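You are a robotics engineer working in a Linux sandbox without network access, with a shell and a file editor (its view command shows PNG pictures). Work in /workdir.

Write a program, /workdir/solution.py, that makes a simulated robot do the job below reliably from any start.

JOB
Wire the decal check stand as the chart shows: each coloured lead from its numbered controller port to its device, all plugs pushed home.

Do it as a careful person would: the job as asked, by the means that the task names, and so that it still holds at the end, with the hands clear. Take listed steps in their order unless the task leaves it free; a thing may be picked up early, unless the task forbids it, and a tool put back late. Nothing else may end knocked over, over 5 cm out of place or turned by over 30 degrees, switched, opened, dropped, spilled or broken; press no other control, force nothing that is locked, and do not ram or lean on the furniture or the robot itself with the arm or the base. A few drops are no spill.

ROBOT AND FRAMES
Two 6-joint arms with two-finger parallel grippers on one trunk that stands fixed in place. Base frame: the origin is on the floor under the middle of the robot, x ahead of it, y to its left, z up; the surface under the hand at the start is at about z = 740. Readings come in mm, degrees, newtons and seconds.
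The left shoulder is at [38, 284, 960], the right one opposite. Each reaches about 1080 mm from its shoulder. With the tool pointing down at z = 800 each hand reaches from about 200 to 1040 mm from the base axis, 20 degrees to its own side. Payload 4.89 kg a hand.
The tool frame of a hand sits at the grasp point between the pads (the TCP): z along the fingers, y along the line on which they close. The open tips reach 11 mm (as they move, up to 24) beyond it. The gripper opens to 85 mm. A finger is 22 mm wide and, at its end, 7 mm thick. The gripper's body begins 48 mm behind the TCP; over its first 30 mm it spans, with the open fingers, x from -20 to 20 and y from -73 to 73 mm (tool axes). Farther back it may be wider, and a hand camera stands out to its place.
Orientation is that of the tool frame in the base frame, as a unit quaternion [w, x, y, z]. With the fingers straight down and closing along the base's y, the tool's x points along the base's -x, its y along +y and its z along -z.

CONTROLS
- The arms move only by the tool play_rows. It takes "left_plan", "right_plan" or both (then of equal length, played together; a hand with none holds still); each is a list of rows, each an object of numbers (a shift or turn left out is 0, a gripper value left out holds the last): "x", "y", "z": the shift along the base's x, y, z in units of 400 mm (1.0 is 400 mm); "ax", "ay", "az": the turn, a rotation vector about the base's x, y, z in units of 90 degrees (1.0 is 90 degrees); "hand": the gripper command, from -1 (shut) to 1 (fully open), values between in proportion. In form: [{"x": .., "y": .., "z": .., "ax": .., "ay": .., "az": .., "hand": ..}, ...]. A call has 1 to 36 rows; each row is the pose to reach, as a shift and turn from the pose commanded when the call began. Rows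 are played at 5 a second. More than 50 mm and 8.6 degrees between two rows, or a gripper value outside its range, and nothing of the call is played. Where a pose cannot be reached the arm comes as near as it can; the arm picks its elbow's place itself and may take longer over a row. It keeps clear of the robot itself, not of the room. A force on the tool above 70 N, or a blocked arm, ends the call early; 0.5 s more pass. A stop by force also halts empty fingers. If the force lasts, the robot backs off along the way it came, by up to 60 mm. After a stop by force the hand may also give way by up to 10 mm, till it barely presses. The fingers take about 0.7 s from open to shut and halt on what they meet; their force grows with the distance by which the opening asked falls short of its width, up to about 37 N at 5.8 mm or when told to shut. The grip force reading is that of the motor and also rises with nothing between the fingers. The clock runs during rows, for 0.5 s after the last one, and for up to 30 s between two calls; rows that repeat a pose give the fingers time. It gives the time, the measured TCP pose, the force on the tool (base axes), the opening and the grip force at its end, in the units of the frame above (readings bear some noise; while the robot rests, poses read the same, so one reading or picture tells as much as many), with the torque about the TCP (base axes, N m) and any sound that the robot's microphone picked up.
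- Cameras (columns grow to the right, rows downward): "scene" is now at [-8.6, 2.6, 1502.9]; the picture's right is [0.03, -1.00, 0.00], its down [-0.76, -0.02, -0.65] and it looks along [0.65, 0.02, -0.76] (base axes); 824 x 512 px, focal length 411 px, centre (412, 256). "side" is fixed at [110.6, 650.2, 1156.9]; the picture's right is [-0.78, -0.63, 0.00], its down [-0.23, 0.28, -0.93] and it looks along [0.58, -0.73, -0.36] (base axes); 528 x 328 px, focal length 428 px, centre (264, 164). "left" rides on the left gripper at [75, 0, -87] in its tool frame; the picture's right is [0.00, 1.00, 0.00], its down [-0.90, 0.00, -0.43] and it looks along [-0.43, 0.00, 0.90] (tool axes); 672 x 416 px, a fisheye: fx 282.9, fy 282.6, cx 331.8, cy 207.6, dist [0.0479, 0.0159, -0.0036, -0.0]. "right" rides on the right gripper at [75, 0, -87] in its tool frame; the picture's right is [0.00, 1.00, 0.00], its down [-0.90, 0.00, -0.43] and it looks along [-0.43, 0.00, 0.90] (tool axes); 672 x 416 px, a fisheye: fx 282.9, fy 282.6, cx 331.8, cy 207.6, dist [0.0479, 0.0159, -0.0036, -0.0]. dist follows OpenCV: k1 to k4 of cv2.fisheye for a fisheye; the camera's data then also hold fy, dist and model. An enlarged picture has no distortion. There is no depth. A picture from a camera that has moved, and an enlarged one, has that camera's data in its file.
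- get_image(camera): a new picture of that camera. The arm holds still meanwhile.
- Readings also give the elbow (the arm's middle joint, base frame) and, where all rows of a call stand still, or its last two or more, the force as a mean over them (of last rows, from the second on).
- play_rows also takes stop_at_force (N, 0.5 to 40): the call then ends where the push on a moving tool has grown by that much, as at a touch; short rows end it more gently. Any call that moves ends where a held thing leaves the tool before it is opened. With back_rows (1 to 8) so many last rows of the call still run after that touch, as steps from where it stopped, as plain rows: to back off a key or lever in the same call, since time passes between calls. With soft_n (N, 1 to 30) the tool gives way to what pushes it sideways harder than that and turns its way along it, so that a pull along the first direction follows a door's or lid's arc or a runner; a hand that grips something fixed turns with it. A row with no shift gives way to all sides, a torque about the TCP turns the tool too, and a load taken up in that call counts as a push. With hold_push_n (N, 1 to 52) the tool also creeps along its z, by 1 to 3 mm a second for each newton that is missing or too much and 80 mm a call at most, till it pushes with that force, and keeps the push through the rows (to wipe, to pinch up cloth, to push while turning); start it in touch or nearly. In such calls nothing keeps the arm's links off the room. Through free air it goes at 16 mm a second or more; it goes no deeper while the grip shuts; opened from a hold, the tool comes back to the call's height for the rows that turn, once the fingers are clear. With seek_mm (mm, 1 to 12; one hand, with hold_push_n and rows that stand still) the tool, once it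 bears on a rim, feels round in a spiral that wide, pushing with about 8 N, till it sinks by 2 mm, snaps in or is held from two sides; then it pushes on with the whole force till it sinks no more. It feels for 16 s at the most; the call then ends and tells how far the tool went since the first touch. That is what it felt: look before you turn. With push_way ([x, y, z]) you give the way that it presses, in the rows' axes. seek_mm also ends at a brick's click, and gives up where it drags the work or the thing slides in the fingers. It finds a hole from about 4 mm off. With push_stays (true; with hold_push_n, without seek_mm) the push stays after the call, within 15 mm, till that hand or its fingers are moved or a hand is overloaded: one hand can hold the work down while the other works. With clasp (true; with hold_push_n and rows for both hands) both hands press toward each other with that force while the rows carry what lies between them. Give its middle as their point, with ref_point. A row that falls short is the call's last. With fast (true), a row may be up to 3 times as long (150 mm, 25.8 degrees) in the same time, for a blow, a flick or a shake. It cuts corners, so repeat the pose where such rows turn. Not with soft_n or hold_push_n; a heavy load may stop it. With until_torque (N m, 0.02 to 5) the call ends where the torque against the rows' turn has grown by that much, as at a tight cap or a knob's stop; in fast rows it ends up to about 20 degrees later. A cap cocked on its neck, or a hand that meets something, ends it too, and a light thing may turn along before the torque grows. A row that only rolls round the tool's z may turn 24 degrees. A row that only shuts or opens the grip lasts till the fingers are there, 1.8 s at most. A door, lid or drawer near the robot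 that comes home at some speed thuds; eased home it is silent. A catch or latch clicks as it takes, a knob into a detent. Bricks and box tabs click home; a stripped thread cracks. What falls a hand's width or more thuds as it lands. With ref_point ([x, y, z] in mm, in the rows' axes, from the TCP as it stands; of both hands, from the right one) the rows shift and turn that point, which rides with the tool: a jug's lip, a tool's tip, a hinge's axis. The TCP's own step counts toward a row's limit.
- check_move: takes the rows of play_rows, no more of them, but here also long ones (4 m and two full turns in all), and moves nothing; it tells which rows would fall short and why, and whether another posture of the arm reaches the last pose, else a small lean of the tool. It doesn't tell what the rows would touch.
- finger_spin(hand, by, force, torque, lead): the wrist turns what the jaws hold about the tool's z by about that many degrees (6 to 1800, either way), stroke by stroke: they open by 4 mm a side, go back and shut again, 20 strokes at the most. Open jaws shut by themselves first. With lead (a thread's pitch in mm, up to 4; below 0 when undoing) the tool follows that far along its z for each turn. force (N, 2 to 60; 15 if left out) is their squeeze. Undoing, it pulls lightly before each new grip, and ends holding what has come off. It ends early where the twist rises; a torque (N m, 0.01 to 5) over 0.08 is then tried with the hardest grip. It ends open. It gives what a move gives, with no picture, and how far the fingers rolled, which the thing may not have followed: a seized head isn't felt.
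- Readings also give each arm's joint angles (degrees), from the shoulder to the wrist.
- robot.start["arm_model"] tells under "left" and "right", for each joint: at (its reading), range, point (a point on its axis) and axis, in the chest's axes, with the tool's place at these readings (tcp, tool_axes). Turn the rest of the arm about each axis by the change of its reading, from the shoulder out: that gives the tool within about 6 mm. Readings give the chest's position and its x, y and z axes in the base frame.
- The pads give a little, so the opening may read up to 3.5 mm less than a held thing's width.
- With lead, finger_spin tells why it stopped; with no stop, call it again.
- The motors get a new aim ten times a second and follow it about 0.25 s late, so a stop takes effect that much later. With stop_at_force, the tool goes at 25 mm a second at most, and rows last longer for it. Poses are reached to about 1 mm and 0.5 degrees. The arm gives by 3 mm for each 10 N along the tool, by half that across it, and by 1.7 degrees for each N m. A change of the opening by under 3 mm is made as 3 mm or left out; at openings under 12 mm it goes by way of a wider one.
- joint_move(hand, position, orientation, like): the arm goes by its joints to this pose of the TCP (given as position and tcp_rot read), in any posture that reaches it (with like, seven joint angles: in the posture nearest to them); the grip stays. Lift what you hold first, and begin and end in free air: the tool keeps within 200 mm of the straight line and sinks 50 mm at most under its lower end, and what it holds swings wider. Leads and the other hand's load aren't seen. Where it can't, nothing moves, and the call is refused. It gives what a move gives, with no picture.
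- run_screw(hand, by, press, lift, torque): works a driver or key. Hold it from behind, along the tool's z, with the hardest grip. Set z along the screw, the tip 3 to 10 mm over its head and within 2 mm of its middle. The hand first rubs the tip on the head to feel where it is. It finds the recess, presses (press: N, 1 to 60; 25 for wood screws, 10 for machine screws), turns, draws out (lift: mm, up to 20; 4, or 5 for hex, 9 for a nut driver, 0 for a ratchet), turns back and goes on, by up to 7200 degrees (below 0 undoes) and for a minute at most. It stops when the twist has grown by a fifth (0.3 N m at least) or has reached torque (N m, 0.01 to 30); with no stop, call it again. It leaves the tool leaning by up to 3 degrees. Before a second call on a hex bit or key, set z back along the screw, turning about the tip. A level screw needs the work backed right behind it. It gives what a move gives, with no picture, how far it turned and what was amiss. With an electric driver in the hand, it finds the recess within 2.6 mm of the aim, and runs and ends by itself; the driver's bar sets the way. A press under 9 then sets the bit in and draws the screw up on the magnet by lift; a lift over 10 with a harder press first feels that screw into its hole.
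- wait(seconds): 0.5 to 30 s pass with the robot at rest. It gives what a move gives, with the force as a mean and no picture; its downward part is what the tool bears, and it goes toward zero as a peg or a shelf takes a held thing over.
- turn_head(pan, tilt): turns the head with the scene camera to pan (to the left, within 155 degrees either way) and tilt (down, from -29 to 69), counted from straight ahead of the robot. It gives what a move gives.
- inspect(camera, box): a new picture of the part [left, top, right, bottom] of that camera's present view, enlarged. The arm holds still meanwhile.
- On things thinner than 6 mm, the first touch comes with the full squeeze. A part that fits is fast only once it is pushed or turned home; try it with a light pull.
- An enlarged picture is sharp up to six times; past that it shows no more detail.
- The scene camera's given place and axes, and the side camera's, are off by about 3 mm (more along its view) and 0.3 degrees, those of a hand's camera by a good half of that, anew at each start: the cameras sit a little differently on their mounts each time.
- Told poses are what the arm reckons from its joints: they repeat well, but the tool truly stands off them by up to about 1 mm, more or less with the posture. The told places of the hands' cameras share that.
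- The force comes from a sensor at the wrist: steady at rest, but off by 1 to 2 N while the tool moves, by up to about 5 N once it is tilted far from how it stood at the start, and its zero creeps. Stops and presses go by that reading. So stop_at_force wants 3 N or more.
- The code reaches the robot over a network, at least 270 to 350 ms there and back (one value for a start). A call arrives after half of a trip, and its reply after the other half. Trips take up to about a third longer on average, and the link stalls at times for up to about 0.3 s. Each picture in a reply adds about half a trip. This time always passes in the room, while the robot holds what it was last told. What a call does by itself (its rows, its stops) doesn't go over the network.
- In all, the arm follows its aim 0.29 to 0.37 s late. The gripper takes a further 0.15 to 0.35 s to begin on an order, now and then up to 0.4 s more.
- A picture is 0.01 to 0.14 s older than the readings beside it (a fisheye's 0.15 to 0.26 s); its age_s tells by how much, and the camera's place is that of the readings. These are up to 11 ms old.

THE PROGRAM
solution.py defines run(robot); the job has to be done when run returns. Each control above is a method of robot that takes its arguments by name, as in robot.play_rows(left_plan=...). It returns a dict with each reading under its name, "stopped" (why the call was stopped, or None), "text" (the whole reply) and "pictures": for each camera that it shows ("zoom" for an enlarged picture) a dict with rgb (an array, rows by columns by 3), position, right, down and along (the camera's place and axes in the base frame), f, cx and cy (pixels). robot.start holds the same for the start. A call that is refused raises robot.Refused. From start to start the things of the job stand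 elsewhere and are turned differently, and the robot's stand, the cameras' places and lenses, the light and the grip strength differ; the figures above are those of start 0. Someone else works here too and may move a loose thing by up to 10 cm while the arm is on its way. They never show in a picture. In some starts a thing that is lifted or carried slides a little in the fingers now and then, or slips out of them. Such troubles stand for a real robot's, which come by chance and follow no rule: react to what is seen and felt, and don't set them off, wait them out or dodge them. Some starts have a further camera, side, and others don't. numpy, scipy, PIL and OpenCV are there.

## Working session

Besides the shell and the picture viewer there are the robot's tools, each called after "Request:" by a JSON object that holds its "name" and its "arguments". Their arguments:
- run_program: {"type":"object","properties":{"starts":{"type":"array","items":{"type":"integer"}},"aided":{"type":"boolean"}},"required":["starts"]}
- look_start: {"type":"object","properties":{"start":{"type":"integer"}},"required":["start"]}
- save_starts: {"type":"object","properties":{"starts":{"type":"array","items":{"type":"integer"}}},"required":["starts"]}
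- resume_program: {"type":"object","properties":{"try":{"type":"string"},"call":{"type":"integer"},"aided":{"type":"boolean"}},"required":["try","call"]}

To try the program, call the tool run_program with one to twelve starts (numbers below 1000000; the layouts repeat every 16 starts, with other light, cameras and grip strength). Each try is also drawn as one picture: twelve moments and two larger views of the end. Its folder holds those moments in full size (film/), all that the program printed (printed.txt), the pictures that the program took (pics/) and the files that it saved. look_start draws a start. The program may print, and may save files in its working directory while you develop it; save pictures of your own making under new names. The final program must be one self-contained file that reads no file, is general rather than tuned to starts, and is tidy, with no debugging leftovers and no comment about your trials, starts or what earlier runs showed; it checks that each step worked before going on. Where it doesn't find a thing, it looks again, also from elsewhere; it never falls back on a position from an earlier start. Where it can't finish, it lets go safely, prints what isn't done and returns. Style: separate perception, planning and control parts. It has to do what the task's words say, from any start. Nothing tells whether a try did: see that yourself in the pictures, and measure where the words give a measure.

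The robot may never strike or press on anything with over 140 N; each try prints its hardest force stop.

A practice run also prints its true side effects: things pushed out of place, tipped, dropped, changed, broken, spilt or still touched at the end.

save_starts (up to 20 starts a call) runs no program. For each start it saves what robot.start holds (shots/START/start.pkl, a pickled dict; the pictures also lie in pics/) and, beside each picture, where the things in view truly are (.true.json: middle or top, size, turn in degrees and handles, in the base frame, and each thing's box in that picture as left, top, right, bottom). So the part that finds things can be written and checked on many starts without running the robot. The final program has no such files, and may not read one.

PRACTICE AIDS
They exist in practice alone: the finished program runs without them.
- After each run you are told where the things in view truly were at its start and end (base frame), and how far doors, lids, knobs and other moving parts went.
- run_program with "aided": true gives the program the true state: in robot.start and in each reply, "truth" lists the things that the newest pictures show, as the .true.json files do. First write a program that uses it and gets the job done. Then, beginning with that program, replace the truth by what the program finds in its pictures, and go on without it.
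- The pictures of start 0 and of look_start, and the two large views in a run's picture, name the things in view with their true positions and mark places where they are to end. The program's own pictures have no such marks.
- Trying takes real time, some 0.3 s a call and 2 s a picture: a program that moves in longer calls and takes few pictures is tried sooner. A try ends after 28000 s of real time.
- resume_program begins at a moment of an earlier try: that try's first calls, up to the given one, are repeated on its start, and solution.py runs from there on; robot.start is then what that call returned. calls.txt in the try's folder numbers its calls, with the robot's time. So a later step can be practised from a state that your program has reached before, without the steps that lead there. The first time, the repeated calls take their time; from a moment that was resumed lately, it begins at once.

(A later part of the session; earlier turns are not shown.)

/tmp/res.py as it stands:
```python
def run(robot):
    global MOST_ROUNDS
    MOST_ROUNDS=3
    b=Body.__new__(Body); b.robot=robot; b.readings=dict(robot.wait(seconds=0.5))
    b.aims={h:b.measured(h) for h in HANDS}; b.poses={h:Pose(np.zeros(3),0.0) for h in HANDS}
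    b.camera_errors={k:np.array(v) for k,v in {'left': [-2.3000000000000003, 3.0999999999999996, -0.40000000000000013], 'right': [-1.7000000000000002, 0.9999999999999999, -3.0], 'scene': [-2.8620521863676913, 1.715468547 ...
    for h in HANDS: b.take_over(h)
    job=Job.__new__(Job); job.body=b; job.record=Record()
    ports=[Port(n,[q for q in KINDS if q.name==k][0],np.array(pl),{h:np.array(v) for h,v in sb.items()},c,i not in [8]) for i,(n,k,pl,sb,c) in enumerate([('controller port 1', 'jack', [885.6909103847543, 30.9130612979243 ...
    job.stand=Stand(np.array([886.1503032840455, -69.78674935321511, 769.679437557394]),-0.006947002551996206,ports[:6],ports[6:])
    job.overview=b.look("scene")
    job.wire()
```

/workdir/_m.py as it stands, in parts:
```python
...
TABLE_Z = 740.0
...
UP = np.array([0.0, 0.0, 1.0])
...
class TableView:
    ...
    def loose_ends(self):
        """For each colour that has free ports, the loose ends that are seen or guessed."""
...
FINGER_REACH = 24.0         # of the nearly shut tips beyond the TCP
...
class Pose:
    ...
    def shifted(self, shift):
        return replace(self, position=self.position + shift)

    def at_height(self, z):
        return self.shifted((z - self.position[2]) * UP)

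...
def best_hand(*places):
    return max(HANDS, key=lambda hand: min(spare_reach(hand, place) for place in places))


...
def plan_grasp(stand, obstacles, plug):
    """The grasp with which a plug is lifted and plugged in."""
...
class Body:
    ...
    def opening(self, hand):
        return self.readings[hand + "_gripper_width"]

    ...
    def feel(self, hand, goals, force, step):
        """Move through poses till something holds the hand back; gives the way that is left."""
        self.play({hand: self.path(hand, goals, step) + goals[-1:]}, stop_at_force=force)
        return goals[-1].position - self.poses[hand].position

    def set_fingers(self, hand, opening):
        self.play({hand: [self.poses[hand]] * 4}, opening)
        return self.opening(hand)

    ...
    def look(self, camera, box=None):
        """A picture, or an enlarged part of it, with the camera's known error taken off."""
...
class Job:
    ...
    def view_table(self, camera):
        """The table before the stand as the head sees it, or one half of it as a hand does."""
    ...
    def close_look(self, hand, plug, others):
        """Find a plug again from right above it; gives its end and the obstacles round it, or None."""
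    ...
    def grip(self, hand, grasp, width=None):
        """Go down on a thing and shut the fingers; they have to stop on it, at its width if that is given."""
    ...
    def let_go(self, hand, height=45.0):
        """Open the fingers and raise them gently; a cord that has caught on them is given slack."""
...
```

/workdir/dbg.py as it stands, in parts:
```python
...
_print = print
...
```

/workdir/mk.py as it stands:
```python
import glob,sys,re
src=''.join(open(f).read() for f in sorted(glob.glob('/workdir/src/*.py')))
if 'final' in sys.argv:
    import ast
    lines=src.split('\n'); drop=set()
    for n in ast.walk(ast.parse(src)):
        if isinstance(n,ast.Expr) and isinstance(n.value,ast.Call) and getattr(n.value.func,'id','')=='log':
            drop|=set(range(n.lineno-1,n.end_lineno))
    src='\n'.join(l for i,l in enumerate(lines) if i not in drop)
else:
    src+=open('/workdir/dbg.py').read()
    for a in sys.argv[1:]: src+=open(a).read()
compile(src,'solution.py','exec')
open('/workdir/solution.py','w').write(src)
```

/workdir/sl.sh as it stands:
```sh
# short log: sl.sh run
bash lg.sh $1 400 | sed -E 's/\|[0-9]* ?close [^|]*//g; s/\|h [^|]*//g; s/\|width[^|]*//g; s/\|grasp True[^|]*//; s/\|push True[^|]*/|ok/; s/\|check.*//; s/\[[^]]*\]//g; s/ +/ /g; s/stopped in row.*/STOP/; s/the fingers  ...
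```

View /workdir/v/a.png

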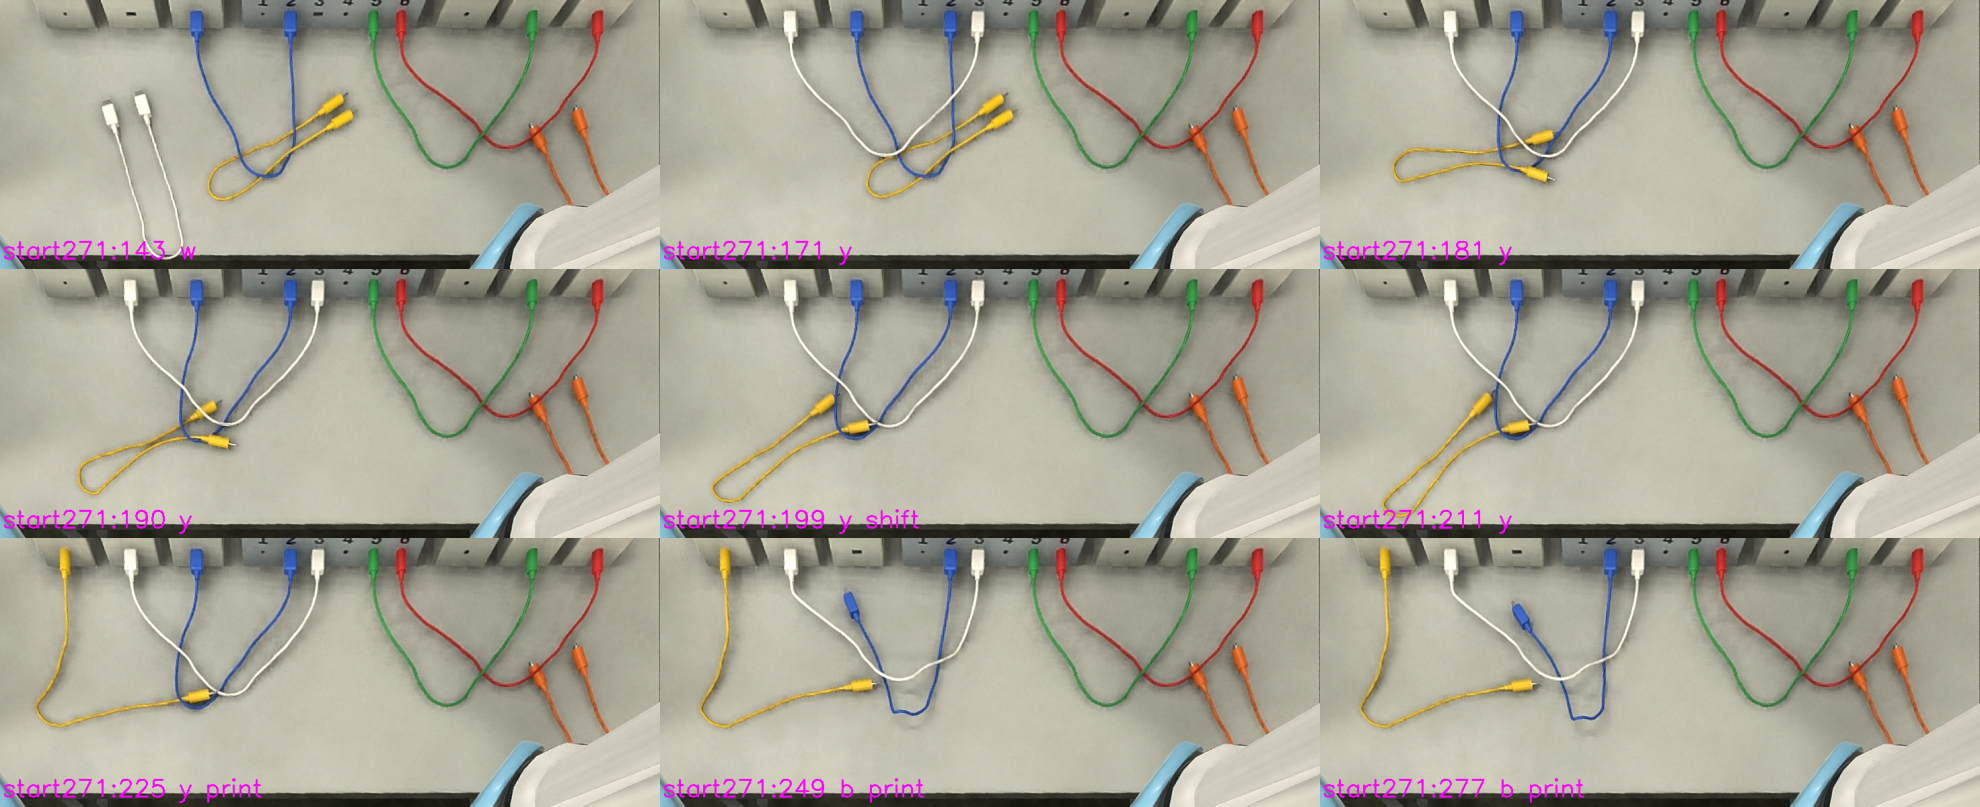

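```bash
cd /workdir; awk '$1>=227 && $1<=240' runs/021_start271/log.txt | sed 's/stopped in row/STOP/; s/(right.*//' | cut -c1-110; python3 mkres.py 021_start271 1 8,0,3,9 > /dev/null; sed -i 's/^    job.wire()/    trial(job)/' /tmp/res.py; cat >> /tmp/res.py <<'EOF'
def trial(job):
    body=job.body; hand="left"
    variants=[(11,16,7,1),(13.5,18,4,-1),(13.5,16,10,1),(15,20,0,-1)]
    for h,go,up,sign in variants+[None and 0 or (0,0,0,0)]:
        picture,view=job.view_table("scene"); plug=view.loose_ends()["blue"][0].plug
        hand=best_hand(plug.place)
        end,near=job.close_look(hand,plug,view.known); plug=end.plug
        job.grip(hand,plan_grasp(job.stand,near,plug))
        _print("width",body.opening(hand),body.poses[hand].position)
        if body.opening(hand)>16 or not go: break
        start,aside=body.poses[hand].at_height(TABLE_Z+FINGER_REACH+h-0.7),sign*plug.axes[1]
        body.set_fingers(hand,26)
        body.feel(hand,[start,start.shifted(6*aside),start.shifted((6+go*0.6)*aside+0.6*up*UP)],4,3)
        body.look(hand,body.grip_boxes[hand])
        body.feel(hand,[start.shifted((6+go)*aside+up*UP)],4,3)
        body.look(hand,body.grip_boxes[hand])
        job.let_go(hand)
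    job.let_go(hand)
EOF
python3 mk.py /tmp/res.py
```

```text
227 t721 close [-2.   0.2  0. ] -3 0.68
227 t721 grasp True 0.92
228 t725   . 7 ([386.3, 79.4, 804.6], [0.0, -0.7, 0.5], 26.5)
229 t728   . 11 ([386.4, 79.5, 768.9], [0.3, -0.4, 1.3], 26.5)
230 t731   . 4 ([386.4, 79.6, 769.5], [-0.3, -0.8, 3.8], 14.0)
230 t731 width 14.0
231 t743   . 17 ([538.9, -20.0, 797.4], [0.2, -0.4, 0.5], 13.5) STOP 17 
232 t753   . 16 ([387.1, 79.9, 794.4], [0.4, -1.1, 1.0], 13.5)
233 t756   . 8 ([387.0, 79.8, 770.4], [0.2, -1.0, 1.8], 13.5) STOP 8 
233 t756 PRINT Trying again: STOP 17 
234 t758   . 4 ([387.4, 79.6, 770.5], [1.9, -1.3, 1.2], 22.9)
235 t763   . 12 ([388.4, 78.8, 863.2], [4.2, -1.8, -1.0], 23.7) STOP 8 
235 t763 caught [ 4.2 -1.8 -1. ]
236 t767   . 7 ([392.3, 77.5, 785.8], [0.0, -1.2, 0.6], 23.1)
237 t769   . 4 ([392.4, 77.5, 785.9], [0.5, -1.2, 0.4], 33.3)
238 t774   . 11 ([394.5, 76.5, 864.5], [3.8, -1.6, -0.9], 33.5) STOP 7 
238 t774 caught [ 3.8 -1.6 -0.9]
239 t778   . 7 ([407.9, 71.4, 786.1], [-0.1, -0.7, 0.8], 33.3)
240 t780   . 4 ([407.9, 71.4, 786.2], [0.4, -0.6, 0.9], 53.3)
```

Request:
{"name": "resume_program", "arguments": {"try": "021_start271", "call": 248}}

```text
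start 271: the program ran to its end; ended at 955 s after 66 calls; force stops 0; side effects: none; picture: runs/022_start271/film.png
truly, at the start (base frame, mm): yellow lead middle [388.0, 28.0, 743.0]; yellow plug middle [516.0, -16.0, 747.0], turned -120.0 degrees; yellow plug middle [486.0, -58.0, 747.0], turned -118.0 degrees; white lead middle [333.0, 145.0, 743.0]; white plug middle [449.0, 206.0, 747.0], turned -73.0 degrees; white plug middle [463.0, 158.0, 747.0], turned -73.0 degrees; blue lead middle [325.0, 24.0, 744.0]; blue plug middle [430.0, 102.0, 747.0], turned -65.0 degrees; blue plug middle [452.0, 57.0, 747.0], turned -65.0 degrees; orange lead middle [324.0, -480.0, 743.0]; orange plug middle [430.0, -402.0, 747.0], turned -65.0 degrees; orange plug middle [451.0, -448.0, 747.0], turned -65.0 degrees; green lead middle [339.0, -192.0, 743.0]; green plug middle [465.0, -146.0, 747.0], turned -81.0 degrees; green plug middle [473.0, -195.0, 747.0], turned -81.0 degrees; red lead middle [416.0, -244.0, 743.0]
truly, at the end (base frame, mm): yellow lead middle [410.0, 239.0, 748.0]; yellow plug middle [571.0, 265.0, 770.0], turned -90.0 degrees; yellow plug middle [405.0, 69.0, 747.0], turned -172.0 degrees; white lead middle [465.0, 23.0, 763.0]; white plug middle [569.0, 170.0, 770.0], turned -89.0 degrees; white plug middle [569.0, -99.0, 770.0], turned -91.0 degrees; blue lead middle [428.0, -4.0, 756.0]; blue plug middle [526.0, 79.0, 749.0], turned -97.0 degrees; blue plug middle [569.0, -60.0, 770.0], turned -90.0 degrees; orange lead middle [314.0, -516.0, 743.0]; orange plug middle [418.0, -431.0, 747.0], turned -62.0 degrees; orange plug middle [443.0, -494.0, 747.0], turned -71.0 degrees; green lead middle [454.0, -296.0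, 754.0]; green plug middle [571.0, -180.0, 770.0], turned -90.0 degrees; green plug middle [571.0, -410.0, 770.0], turned -90.0 degrees; red lead middle [466.0, -370.0, 757.0]
width 14.0 [518.7  86.3 765.5]
width 14.0 [510.3 102.3 765.5]
width 14.0 [520.3  87.8 765.5]
width 14.0 [515.5  95.6 765.5]
width 14.0 [525.9  78.4 765.5]
```

```bash
cd /workdir; ls; wc -l src/*.py; ls runs | tail -20
```

```text
_m.py
base.py
dbg.py
dev.py
e1.py
e2.py
e3.py
e4.py
ed.py
ends.py
ex.py
firsts.py
geo.py
hk_side.py
hv.py
lg.sh
mk.py
mkres.py
pics
runs
sheet.py
shots
sl.sh
solution.py
src
src_v1
src_v2
src_v3
src_v4
src_v5
start0
t1.py
t10.py
t11.py
t12.py
t13.py
t13.sh
t14.py
t15.py
t16.py
t2.py
t3.py
t4.py
t5.py
t6.py
t7.py
t8.py
t9.py
v
x1.py
  165 src/a_head.py
  331 src/b_stand.py
  279 src/c_plugs.py
  472 src/d_plan.py
  136 src/e_control.py
  365 src/f_job.py
 1748 total
018_start0
018_start3
019_start53
020_start205
020_start212
020_start213
020_start221
020_start224
020_start229
020_start236
020_start244
020_start245
020_start253
021_start221
021_start253
021_start260
021_start268
021_start269
021_start271
022_start271
```

```bash
cd /workdir; cat src/a_head.py; cat src/d_plan.py
```

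```text
"""Wire the decal check stand: each coloured lead from its controller port to its device.

Parts: geometry, perception (pictures -> things), planning (things -> grasps and their order),
control (arm motions) and the job that ties them together. Units are mm, degrees and newtons.
"""
from collections import Counter
from contextlib import suppress
from copy import copy
from dataclasses import dataclass, field, replace
from functools import lru_cache
from itertools import permutations

import cv2
import numpy as np
from scipy import ndimage
from scipy.optimize import least_squares, linear_sum_assignment
from scipy.spatial.distance import cdist
from scipy.spatial.transform import Rotation

TABLE_Z = 740.0
PORT_HEIGHT = 30.0          # of a port's middle over the table; the hand cameras measure it anew
BOX_HEIGHT = 60.0
PORT_COUNT = 6
BODY_LENGTH = 30.0          # the part of a plug that is gripped
BODY_HEIGHT = 14.0
SLEEVE_LENGTH = 11.0        # the tapered part between body and cord
CORD_WIDTH = 4.0
CORD_LENGTH = 390.0
CORD_STEP = 4.0             # between the points of a traced cord
HANDS = ("left", "right")
UP = np.array([0.0, 0.0, 1.0])

# Hue bands of the leads in degrees; the white lead is told by its brightness.
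HUES = {"red": (-25, 10), "orange": (10, 35), "yellow": (35, 72), "green": (95, 175), "blue": (200, 255)}
COLOURS = (*HUES, "white")


@dataclass(frozen=True)
class Kind:
    """A kind of connector: the plug's body and metal nose, and the area of its port."""
    name: str
    width: float
    nose: float
    port_area: float
    flat: bool


KINDS = (Kind("jack", 14.0, 14.0, 16.0, False),
         Kind("barrel", 14.0, 9.0, 33.0, False),
         Kind("flat", 18.0, 9.0, 75.0, True))


# ---------------------------------------------------------------------------- geometry

def heading(yaw):
    """The level unit vector at this angle from the base's x."""
    angle = np.radians(yaw)
    return np.stack([np.cos(angle), np.sin(angle), np.zeros_like(angle)], axis=-1)


def unit(vectors):
    return vectors / (np.linalg.norm(vectors, axis=-1, keepdims=True) + 1e-9)


def wrap(angle):
    return (angle + 180.0) % 360.0 - 180.0


def yaw_of(vector):
    return float(np.degrees(np.arctan2(vector[1], vector[0])))


def level_axes(yaw, pitch=0.0):
    """Rows ahead, left and up of a thing that points along `yaw`, its nose raised by `pitch`."""
    return Rotation.from_euler("ZY", [yaw, -pitch], degrees=True).as_matrix().T


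def tool_rotation(yaw, lean):
    """Fingers down, closing across `yaw`, their tips leaning ahead by `lean`."""
    return Rotation.from_euler("ZY", [yaw, 180.0 - lean], degrees=True)


class Picture:
    """A picture with its camera (pinhole or fisheye)."""

    def __init__(self, data):
        self.rgb = np.ascontiguousarray(data["rgb"])
        self.position = np.array(data["position"], float)
        u, _, vt = np.linalg.svd(np.array([data["right"], data["down"], data["along"]], float))
        self.axes = u @ vt
        self.focal = np.array([data["f"], data.get("fy", data["f"])], float)
        self.centre = np.array([data["cx"], data["cy"]], float)
        self.dist = np.array(data["dist"], float) if data.get("model") == "fisheye" else None
        self.size = np.array(self.rgb.shape[1::-1])

    def moved(self, shift):
        picture = copy(self)
        picture.position = self.position + shift
        return picture

    def project(self, points):
        q = (np.asarray(points, float) - self.position) @ self.axes.T
        if self.dist is None:
            return q[..., :2] / np.maximum(q[..., 2:], 1e-3) * self.focal + self.centre
        r = np.hypot(q[..., 0], q[..., 1]) + 1e-9
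        theta = np.arctan2(r, q[..., 2])
        bent = theta * np.polyval([*self.dist[::-1], 1.0], theta * theta)
        return q[..., :2] * (bent / r)[..., None] * self.focal + self.centre

    def sample(self, points):
        """The colours at which a grid of points is seen; black outside the picture."""
        uv = np.clip(self.project(points), -9999, 9999).astype(np.float32)
        return cv2.remap(self.rgb, uv[..., 0], uv[..., 1], cv2.INTER_LINEAR).astype(np.float32)

    def box_round(self, points):
        uv = self.project(points)
        low = np.clip(uv.min(0), 0, self.size - 20)
        high = np.clip(uv.max(0), low + 20, self.size)
        return [int(v) for v in (*low, *high)]


class Sheet:
    """A grid on a plane in the room: rows run along `first`, columns along `second`."""

    def __init__(self, origin, first, second, first_range, second_range, step):
        self.first, self.second, self.step = np.asarray(first), np.asarray(second), step
        self.corner = np.asarray(origin) + first_range[0] * self.first + second_range[0] * self.second
        self.shape = tuple(int(round((r[1] - r[0]) / step)) + 1 for r in (first_range, second_range))

    def point(self, row, col):
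        row, col = np.asarray(row, float)[..., None], np.asarray(col, float)[..., None]
        return self.corner + self.step * (row * self.first + col * self.second)

    def cell(self, points):
        offset = (np.asarray(points, float) - self.corner) / self.step
        return offset @ self.first, offset @ self.second

    def behind(self, points, eye):
        """Where the lines of sight from `eye` through the points meet the sheet."""
        normal = np.cross(self.first, self.second)
        sight = np.asarray(points, float) - eye
        return eye + sight * ((self.corner - eye) @ normal / (sight @ normal))[..., None]

    def points(self):
        return self.point(np.arange(self.shape[0])[:, None], np.arange(self.shape[1])[None, :])

    def read(self, image, points, outside=0.0):
        """The values of an image on this grid under the points."""
        rows, cols = self.cell(points)
        return ndimage.map_coordinates(image, [rows, cols], order=1, cval=outside)

    def cells(self, length):
        """A length as an odd number of cells."""
        return int(length / self.step) | 1


def level_sheet(origin, yaw, ahead, aside, step):
    return Sheet(origin, heading(yaw), heading(yaw + 90), ahead, aside, step)


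def block_corners(origin, yaw, ahead, aside, up):
    return np.array([origin + a * heading(yaw) + s * heading(yaw + 90) + u * UP
                     for a in ahead for s in aside for u in up])




# ---------------------------------------------------------------------------- planning: poses and reach

LEAN = 3.0                  # keeps the wrist back from the devices
FINGER_WIDTH = 22.0
FINGER_THICKNESS = 7.0      # at the tip
FINGER_BACK = 5.0           # by which a finger is thicker just above its tip
FINGER_REACH = 24.0         # of the nearly shut tips beyond the TCP
ARM_AXES = {"left": np.array([60.0, 420.0]), "right": np.array([60.0, -420.0])}      # about which the arms swing
LEAST_REACH = 305.0         # from that axis, with the tool pointing down
MOST_REACH = {790.0: 920.0, 860.0: 910.0, 940.0: 888.0, 1120.0: 790.0}                # by the TCP's height
LYING_Z = TABLE_Z + BODY_HEIGHT / 2


@dataclass
class Pose:
    position: np.ndarray
    yaw: float
    lean: float = LEAN

    @property
    def rotation(self):
        return tool_rotation(self.yaw, self.lean)

    def shifted(self, shift):
        return replace(self, position=self.position + shift)

    def at_height(self, z):
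        return self.shifted((z - self.position[2]) * UP)

    def towards(self, other, part):
        return Pose(*(mine + part * (its - mine) for mine, its in
                      ((self.position, other.position), (self.yaw, other.yaw), (self.lean, other.lean))))


def pose_of_tips(place, yaw, lean=LEAN):
    """The pose that puts the middle of the nearly shut finger tips at a place."""
    return Pose(place - tool_rotation(yaw, lean).apply([0, 0, FINGER_REACH]), yaw, lean)


def in_tool(plug, position, rotation):
    return replace(plug, place=rotation.inv().apply(plug.place - position), axes=rotation.inv().apply(plug.axes))


def in_room(held, position, rotation):
    return replace(held, place=position + rotation.apply(held.place), axes=rotation.apply(held.axes))


def aim_plug(held, tip, yaw, pitch=0.0):
    """The pose that holds a plug along `yaw`, nose up by `pitch`, with its tip at a place; `held` is in tool axes."""
    lean = float(np.clip(np.degrees(np.arctan2(held.axes[0, 2], -held.axes[0, 0])) + pitch, -6, 22))
    return Pose(tip - tool_rotation(yaw, lean).apply(held.tip), yaw, lean)


def spare_reach(hand, places):
    """How far the places lie within the ring in which a hand can work."""
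    distance = np.linalg.norm(places[..., :2] - ARM_AXES[hand], axis=-1)
    return np.minimum(MOST_REACH[790.0] - distance, distance - LEAST_REACH)


def shared_reach(*places):
    """The spare reach of the hand that is best for all these places (or arrays of places)."""
    spare = [np.broadcast_arrays(*(spare_reach(hand, place) for place in places)) for hand in HANDS]
    return np.min(spare, axis=1).max(axis=0)


def best_hand(*places):
    return max(HANDS, key=lambda hand: min(spare_reach(hand, place) for place in places))


def within_reach(hand, pose):
    """A pose in free air, drawn in as far as the arm needs it."""
    out = np.r_[pose.position[:2] - ARM_AXES[hand], 0]
    most = np.interp(pose.position[2], list(MOST_REACH), list(MOST_REACH.values()))
    return pose.shifted(out * (np.clip(np.linalg.norm(out), LEAST_REACH, most) / np.linalg.norm(out) - 1))


def wrist_yaw(hand, place, yaw):
    """The yaw, counted the way round that the wrist can turn to it."""
    out = place[:2] - ARM_AXES[hand]
    bearing = yaw_of(out) + (-10 if hand == "right" else 10)
    return bearing + wrap(yaw - bearing)


# ---------------------------------------------------------------------------- planning: grasps

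PINCH_OPENING = 15.0
LITTLE = 4                  # mm2 of clutter that count as none


@dataclass
class Grasp:
    """How the fingers take a plug or a cord; it isn't `free` if they would be stopped or take more."""
    pose: Pose
    opening: float
    free: bool = True
    cost: float = 0.0
    cord_index: int = 0         # the point of the cord that is pinched


def hand_has_room(stand, place, yaw):
    """Whether a hand that reaches down here keeps off the stand and the plugs in it."""
    turn, gap = np.radians(yaw - stand.yaw), stand.gap(place)
    if gap < 24 + 33 * abs(np.sin(turn)) + 70 * max(-np.cos(turn), 0):
        return False
    return all(np.hypot(max(gap - 28, 0), stand.side(place) - stand.side(port.place)) > 38
               for port in stand.ports if port.done)


def easy_yaw(stand, yaw):
    """This yaw or its opposite, whichever faces the stand."""
    return stand.yaw + wrap(2 * (yaw - stand.yaw)) / 2


def finger_zone(opening):
    """Along and across: what the fingers land on or sweep together."""
    along, across = FINGER_WIDTH / 2 + 1.5, opening / 2 + FINGER_THICKNESS + 1.5
    return (-along, along), (-across, across)


def grasp_plug(stand, obstacles, plug, ahead, yaw):
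    """The best grasp so far ahead of a plug's middle; the tips stay above the cords that lie beside it."""
    half, along = plug.kind.width / 2, FINGER_WIDTH / 2 + 3
    on_it = obstacles.area(plug.place, plug.yaw, (ahead - along, ahead + along), (2.5 - half, half - 2.5))
    grasps = []
    for play, aside in ((6, 0), (4, 0), (5, 2.5), (5, -2.5), (2.5, 0)):
        place, opening = plug.place + [ahead, aside, 0] @ plug.axes, 2 * (half + play)
        beside, bulk = (obstacles.area(place, yaw, *finger_zone(opening), layer) for layer in ("all", "plugs"))
        grazed = obstacles.area(place, yaw, *finger_zone(opening + 2 * FINGER_BACK), "plugs")
        caught = obstacles.area(place, yaw, *finger_zone(opening - FINGER_THICKNESS), "raised")
        place[2] = TABLE_Z + (CORD_WIDTH + 0.6 if beside > LITTLE else 1.5)
        in_the_way = on_it + 3 * (bulk + caught) + 500 * (not hand_has_room(stand, place, yaw))
        cost = (0.05 * (6 - play) + 0.04 * abs(aside) + grazed / 200 + (beside > LITTLE) * (0.4 + beside / 300)
                + (in_the_way > LITTLE) * (1.5 + in_the_way / 100))
        grasps.append(Grasp(pose_of_tips(place, yaw), opening, in_the_way <= LITTLE, cost))
    return min(grasps, key=lambda grasp: grasp.cost)


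def plan_grasp(stand, obstacles, plug):
    """The grasp with which a plug is lifted and plugged in."""
    grasps = [(grasp_plug(stand, obstacles, plug, ahead, plug.yaw), ahead) for ahead in (-3.0, 1.0, -7.0)]
    grasp = min(grasps, key=lambda pair: pair[0].cost + 0.05 * abs(pair[1] + 3))[0]
    if obstacles.area(plug.place, plug.yaw, (0, BODY_LENGTH / 2 + plug.kind.nose - 3), (-1.5, 1.5)) > 2 * LITTLE:
        return replace(grasp, free=False, cost=grasp.cost + 1)
    return grasp


def pinch_cord(stand, obstacles, cord, index):
    """The grasp of a cord at one of its points."""
    before, after = cord[index] - cord[index - 3], cord[index + 3] - cord[index]
    yaw = easy_yaw(stand, yaw_of(before + after))
    place = np.array([*cord[index - 2:index + 3, :2].mean(0), TABLE_Z + 0.8])
    clutter = (obstacles.area(place, yaw, *finger_zone(PINCH_OPENING))
               + 500 * (not hand_has_room(stand, place, yaw) or stand.gap(place) > stand.room - 12))
    cost = (0.4 + index * CORD_STEP / 150 + (clutter > LITTLE) * (1.5 + clutter / 60)
            + abs(wrap(yaw_of(after) - yaw_of(before))) / 60)
    return Grasp(pose_of_tips(place, yaw, 0.0), PINCH_OPENING, clutter <= LITTLE, cost, index)


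# ---------------------------------------------------------------------------- planning: moving a plug on the table

COVERED, UNCOVERED = 36.0, 48.0         # from a plug's middle to the V of a finished cord
DRAG_STEP = 5.0
NUDGE = 48.0


@dataclass
class Shift:
    """Slide a plug along the table: by itself, by the cord behind it or with the shut fingers."""
    grasp: Grasp
    way: np.ndarray
    cost: float
    lift: float = 0.0           # of the fingers in the middle of the way


@dataclass
class Step:
    """Put a loose end into its port; or else lay it at `rest` for later, or `draw` its lead out from under others."""
    end: LooseEnd
    port: Port
    rest: np.ndarray = None
    draw: Shift = None
    cost: float = 0.0


def stray(stand, places, axes):
    """How far plugs at these places, pointing along the axes, lie outside where they can be seen and taken."""
    gap, half_width = stand.gap(places), max(abs(stand.side(port.place)) for port in stand.ports) + 55
    off_edge = np.maximum(gap, stand.gap(places - 45 * axes)) + 45 - stand.room
    near_arm = [LEAST_REACH + 15 - np.linalg.norm(places[..., :2] - axis, axis=-1) for axis in ARM_AXES.values()]
    return np.maximum([75 - gap, off_edge, np.abs(stand.side(places)) - half_width, *near_arm], 0).sum(0)


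def resting_cost(stand, obstacles, colour, places, axes):
    """How badly a plug would lie at these places, pointing along the axes."""
    crowding = sum(np.maximum(room - obstacles.distance(places + ahead * axes), 0)
                   for ahead, room in ((-24, 10), (-3, 26), (22, 12)))
< truncated lines 364-375 >
...nalg.norm(plug.place - bend) - 30 - np.linalg.norm(places - bend, axis=1), 0) / 60
            + 50 * (shared_reach(places, plug.place) < 0) + (0.8 if earlier else 20) * (shared_reach(places, home) < 5))
    for colour in earlier:
        cost += np.clip((UNCOVERED - stand.off_cord(colour, places)) / 8, 0, 3.5 if stand.free(colour) else 1)
    for other in (other.place for other in view.known if other.colour != plug.colour):
        part = np.clip((places - bend) @ (other - bend) / (np.sum((places - bend) ** 2, axis=1) + 1), 0, 1)
        cost += np.maximum(28 - np.linalg.norm(bend + part[:, None] * (places - bend) - other, axis=1), 0) / 14
        cost += np.maximum(46 - np.linalg.norm(places - other, axis=1), 0) / 25
    return cost


def plan_rest(view, steps, earlier):
    """The step that lays one of a lead's plugs aside, with room left for the other; its cost is less the gain."""
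    moves = level_sheet(np.zeros(3), view.stand.yaw, (-160, 160), (-320, 320), 8.0).points().reshape(-1, 3)
    way = np.linalg.norm(moves, axis=1)
    obstacles = view.obstacles(*(step.end for step in steps))
    costs = [laying_costs(view, obstacles, step, earlier, moves) for step in steps]
    bend = np.mean([step.end.cord[-1] for step in steps], axis=0)

    def squeeze(right, left):
        """High where the plugs would lie close together or with their cord crossed."""
        apart = np.cross(right - bend, left - bend)[..., 2] / (np.linalg.norm(right - bend, axis=-1) + 1)
        return np.clip((24 - apart) / 8, 0, 3) + np.maximum(46 - np.linalg.norm(left - right, axis=-1), 0) / 15

    options = []
    for index, step in enumerate(steps):
        places, cost = step.end.plug.place + moves, costs[index] + 99 * (way < 14)
        if len(steps) == 2:
            other, turn = steps[1 - index].end.plug.place, slice(None, None, 1 - 2 * index)
            cost = cost + squeeze(*(places, other)[turn])
            best = np.argsort(cost)[:300]
            places = places[best]
            cost = cost[best] + np.min(costs[1 - index] + squeeze(*(places[:, None], other + moves)[turn]), axis=1)
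        options.append(replace(step, rest=places[cost.argmin()], cost=cost.min() - np.sum(costs, axis=0)[way.argmin()]))
    return min(options, key=lambda step: step.cost)


def trail(chain, ways):
    """Drag the first point of a chain along each of the ways; yields how the chains lie after each step."""
    links = np.linalg.norm(np.diff(chain, axis=0), axis=1)
    chains = np.repeat(chain[None], len(ways), axis=0)
    while True:
        chains[:, 0] += DRAG_STEP * ways
        for k, link in enumerate(links):
            chains[:, k + 1] = chains[:, k] + link * unit(chains[:, k + 1] - chains[:, k])
        yield chains


def shifts(stand, obstacles, end, grasp, whim):
    """For one grasp, the best shift of each length."""
    plug, cord, index = end.plug, end.cord, grasp.cord_index
    turns = np.arange(-75, 76, 15) if index else np.arange(-180, 180, 20)
    ways = heading(turns + (yaw_of(cord[index + 3] - cord[index - 3]) if index else plug.yaw))
    chain = np.vstack([cord[index:0:-2], cord[0], plug.place]) * [1, 1, 0] + LYING_Z * UP
    on_the_way = grasp.cost + 0.6 * np.sin(np.radians(turns)) ** 2 + whim(len(turns))
    for count, chains in zip(range(1, 19 if plug.score else 41), trail(chain, ways)):
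        fingers = grasp.pose.position + count * DRAG_STEP * ways
        if index:
            places, axes = chains[:, -1], unit(chains[:, -1] - chains[:, -2])
        else:
            places, axes = plug.place + count * DRAG_STEP * ways, plug.axes[0]
        on_the_way = (on_the_way + 0.04 + 0.2 * (obstacles.distance(fingers) < 13)
                      + 0.08 * (obstacles.distance(places - BODY_LENGTH / 2 * axes) < 7))
        cost = (on_the_way + resting_cost(stand, obstacles, plug.colour, places, axes)
                + np.maximum(70 - stand.gap(fingers), 0) / 10 + 9 * (shared_reach(fingers, grasp.pose.position) < 0))
        if count >= 5:
            yield Shift(grasp, count * DRAG_STEP * ways[cost.argmin()], cost.min())


def nudges(stand, obstacles, plug, yaw, whim):
    """Pushes at a plug's nose that take it out from beside another plug."""
    if obstacles.area(plug.place, plug.yaw, (-12, 12), (-24, 24), "plugs") <= LITTLE:
        return
    way = -NUDGE * plug.axes[0]
    for aside in (-3, 3):
        place = plug.tip + [FINGER_WIDTH / 2 + 4, aside, 1.5 - BODY_HEIGHT / 2] @ plug.axes
        clutter = obstacles.area(place, plug.yaw, (-NUDGE, FINGER_WIDTH / 2 + 2), (-8, 8))
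        if hand_has_room(stand, place, yaw):
            cost = 2.2 + clutter / 80 + stray(stand, plug.place + way, plug.axes[0]) / 25 + whim(1)[0]
            yield Shift(Grasp(pose_of_tips(place, yaw), 0.0), way, cost)


def whims(tries):
    """A source of random costs that grow with the tries, so that what failed isn't done the same way again."""
    chance = np.random.default_rng(tries)
    return lambda count: min(0.7 * tries, 3.0) * (chance.random(count) + chance.random())


def plan_shift(stand, near, wide, end, tries):
    """The short slide that frees a plug from what lies on or beside it.

    `near` holds the obstacles as seen from close by, `wide` those on the whole table.
    """
    plug, cord, whim = end.plug, end.cord, whims(tries)
    yaw = easy_yaw(stand, plug.yaw)
    grasps = [grasp_plug(stand, near, plug, ahead, yaw) for ahead in (-3, -11, -19, -28, 7, 15) if plug.score]
    grasps += [pinch_cord(stand, near, cord, index) for index in range(3, min(len(cord) - 3, 30), 2)]
    options = [shift for grasp in sorted(grasps, key=lambda grasp: grasp.cost)[:8]
               for shift in shifts(stand, wide, end, grasp, whim)]
    return min([*options, *nudges(stand, near, plug, yaw, whim)], key=lambda shift: shift.cost, default=None)


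# ---------------------------------------------------------------------------- planning: drawing a lead out

MOST_DRAWS = 3


def draw_by(view, obstacles, grasp, touches, whim):
    """The best pull with one grasp, to the free strip along the table's edge.

    `touches` holds, for each place where the lead touches a finished cord: that place, the way
    along the lead towards the grasp, and the length that trails from the grasp on that side.
    """
    stand, start = view.stand, grasp.pose.position
    strip = level_sheet(stand.at(stand.room - 50, 0, start[2]), stand.yaw, (0, 40), (-460, 460), 20.0)
    goals = strip.points().reshape(-1, 3)
    paths, lengths = np.linspace(start, goals, 60), np.linalg.norm(goals - start, axis=1)

    def among_cords(points):
        return np.clip(1 - np.min([stand.off_cord(colour, points) for colour in stand.finished()], axis=0) / 25, 0, 1)

    def snagging(place, way, length):
        """High where the lead is pulled round the cord, or would still lie among the finished ones."""
        out = unit((goals - place) * [1, 1, 0])
        trailing = np.linspace(goals, goals - (length + 50) * out, 12)
        left_in = np.maximum(length + 70 - np.linalg.norm(goals - place, axis=1), 0)
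        return 1.8 * np.maximum(0.7 - out @ way, 0) + (left_in + among_cords(trailing).mean(0) * length) / 70

    rough = 0.002 + 0.03 * among_cords(paths) + 0.01 * (obstacles.distance(paths) < 13)
    cost = (grasp.cost + lengths * rough.mean(0) + np.max([snagging(*touch) for touch in touches], axis=0)
            + np.maximum(35 - obstacles.distance(goals), 0) / 12 + stray(stand, goals, np.zeros(3)) / 10
            + 3 * view.touches(stand.finished(), paths).any(0) + whim(len(goals))
            + 50 * (shared_reach(goals, start) < 0) + 50 * (lengths < 50))
    return Shift(grasp, goals[cost.argmin()] - start, cost.min(), BODY_HEIGHT)


def plan_draw(view, ends, tries):
    """The pull that takes a loose lead out from under or through the finished cords; None if it lies clear of them."""
    stand, whim, touches = view.stand, whims(tries), []
    for end in ends:
        line = np.vstack([end.plug.tail, end.cord])
        for k in np.flatnonzero(view.touches(stand.finished(), line))[::3]:
            inward = line[min(k + 3, len(line) - 1)] - (line[k - 3] if k > 3 else end.plug.place)
            touches.append((end, k, line[k], unit(inward * [1, 1, 0])))
    if not touches:
        return None
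    others, options = view.obstacles(*ends), []
    for end in ends:
        obstacles, cord, yaw = view.obstacles(end), view.on_table(end.cord), easy_yaw(stand, end.plug.yaw)
        grasps = [grasp_plug(stand, obstacles, end.plug, ahead, yaw) for ahead in (-3, -11, 5)]
        for grasp in grasps + [pinch_cord(stand, obstacles, cord, k) for k in range(4, len(cord) - 3, 3)]:
            along = grasp.cord_index * CORD_STEP
            seen_from_grasp = [(place, inward, CORD_LENGTH - along) if other is not end
                               else (place, inward, along) if k <= grasp.cord_index
                               else (place, -inward, CORD_LENGTH - along) for other, k, place, inward in touches]
            grasp.cost += 0.5 * bool(along) - along / 150 + 3 * (not grasp.free)
            options.append(draw_by(view, others, grasp, seen_from_grasp, whim))
    return min(options, key=lambda shift: shift.cost)


# ---------------------------------------------------------------------------- planning: the order

@dataclass
class Record:
    """The order of the leads as last planned, and for each port what has been tried with its plug."""
    order: tuple = ()
    setbacks: Counter = field(default_factory=Counter)
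    shifts: Counter = field(default_factory=Counter)
    rests: Counter = field(default_factory=Counter)
    draws: Counter = field(default_factory=Counter)         # by colour

    def tries(self, port):
        return self.setbacks[port] + self.shifts[port] + max(self.rests[port] - 3, 0)


def plan_order(stand, loose, record):
    """The leads' colours in the order that has the fewest plugs moved aside and takes upper leads first."""
    places = level_sheet(stand.at(0, 0, LYING_Z), stand.yaw, (-stand.room, 0), (-500, 500), 10.0).points()
    places = places[stray(stand, places, heading(stand.yaw)) == 0]
    uncovered = {colour: stand.off_cord(colour, places) > UNCOVERED for colour in COLOURS}
    clear = {colour: cdist(places, np.vstack([np.vstack([end.plug.place, end.cord]) for end in ends])).min(1) > 26
             for colour, ends in loose.items()}
    finished = stand.finished()
    covering = {end: {colour for colour in loose if stand.off_cord(colour, end.plug.place) < COVERED}
                for ends in loose.values() for end in ends}

    @lru_cache(maxsize=None)
    def moving_cost(end, earlier, lying):
        free = np.all([uncovered[colour] for colour in (*earlier, *finished)]
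                      + [clear[colour] for colour in lying - {end.plug.colour}], axis=0)
        way = np.linalg.norm(places[free] - end.plug.place, axis=1).min(initial=200)
        return 0.5 + way / 200 + (way / 100) ** 2

    def order_cost(order):
        ports = stand.free(order[0])
        cost = (1.2 * max(min(map(record.tries, ports)) - 2, 0) - 6 * (len(ports) == 1)
                - 1.5 * (order == tuple(filter(loose.get, record.order))))
        for turn, colour in enumerate(order):
            for end in loose[colour]:
                moved_at = [k for k in range(turn) if order[k] in covering[end]]
                if moved_at:
                    cost += moving_cost(end, frozenset(order[:turn]), frozenset(order[moved_at[0]:]))
                cost += sum(1.4 - distance / 200 + 2 * (distance < 10) for distance, other in end.crossings
                            if other in order[turn:])
        return cost

    return min(permutations(loose), key=order_cost)


def pair_up(stand, ends):
    """A step to its port for each end of a lead, such that the cord needn't cross itself."""
    ports = stand.free(ends[0].plug.colour)
    if len(ends) < len(ports):
        ports.sort(key=lambda port: np.linalg.norm(port.place - ends[0].plug.place))
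    ends = sorted(ends, key=lambda end: stand.side(end.cord[len(end.cord) // 2:]).mean())
    return [Step(end, port) for end, port in zip(ends, ports)]


def plug_in_cost(view, step, other):
    """Low for the end that is easy to take, near its port, and whose cord won't come over the other plug."""
    stand, end, plug = view.stand, step.end, step.end.plug
    grasp = plan_grasp(stand, view.obstacles(end.stump(80)), plug)
    cost = (min(grasp.cost, 2.0) + np.linalg.norm(plug.place - step.port.place) / 400
            + 2 * (plug.score < 0.2) + 1.0 * (shared_reach(plug.place, stand.home(step.port).place) < 0))
    if other is not step:
        cord = stand.home(step.port).tail - 45 * heading(stand.yaw) - end.cord[-1]
        to_the_left = (other.end.plug.place - end.cord[-1]) @ heading(yaw_of(cord) + 90)
        its_side = np.sign(stand.side(other.port.place) - stand.side(step.port.place))
        cost += np.clip((30 - to_the_left * its_side) / 12, 0, 3)
    return cost


def draw_step(view, steps, first, record):
    """The step that draws a lead out, or None: the first lead, or a threaded one that the first would shut in."""
    stand = view.stand
    for colour in sorted(steps, key=lambda colour: colour != first):
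        ends, draws = [step.end for step in steps[colour]], record.draws[colour]
        threaded = all(view.touches(stand.finished(), end.cord).any() for end in ends)
        if len(ends) == len(steps[first]) == 2 and draws < MOST_DRAWS and (colour == first or threaded):
            draw = plan_draw(view, ends, draws)
            if draw and (colour == first or draw.cost < 3 and stand.off_cord(first, draw.grasp.pose.position) < 25):
                return replace(steps[colour][0], draw=draw)
    return None


def plan_step(view, record):
    """The next step, or None: plug the first lead in, once it lies free and the plugs it would cover are laid aside."""
    stand, loose = view.stand, view.loose_ends()
    if not loose:
        return None
    order = record.order = plan_order(stand, loose, record)
    steps = {colour: pair_up(stand, ends) for colour, ends in loose.items()}
    log("order", *order)
    pair, step = steps[order[0]], draw_step(view, steps, order[0], record)
    if step is not None:
        return step
    rests = [plan_rest(view, steps[colour], set(COLOURS) - set(order[turn:])) for turn, colour in enumerate(order)
             if turn and all(step.end.plug.score > 0.25 and record.rests[step.port] < 3 for step in steps[colour])
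             and any(stand.off_cord(order[0], step.end.plug.place) < COVERED for step in steps[colour])]
    if any(step.cost < -0.2 for step in rests):
        return min(rests, key=lambda step: step.cost)
    step, _ = min(zip(pair, pair[::-1]), key=lambda two: plug_in_cost(view, *two) + 0.7 * record.tries(two[0].port))
    return step if shared_reach(step.end.plug.place, stand.home(step.port).place) >= 0 else plan_rest(view, pair, ())
```

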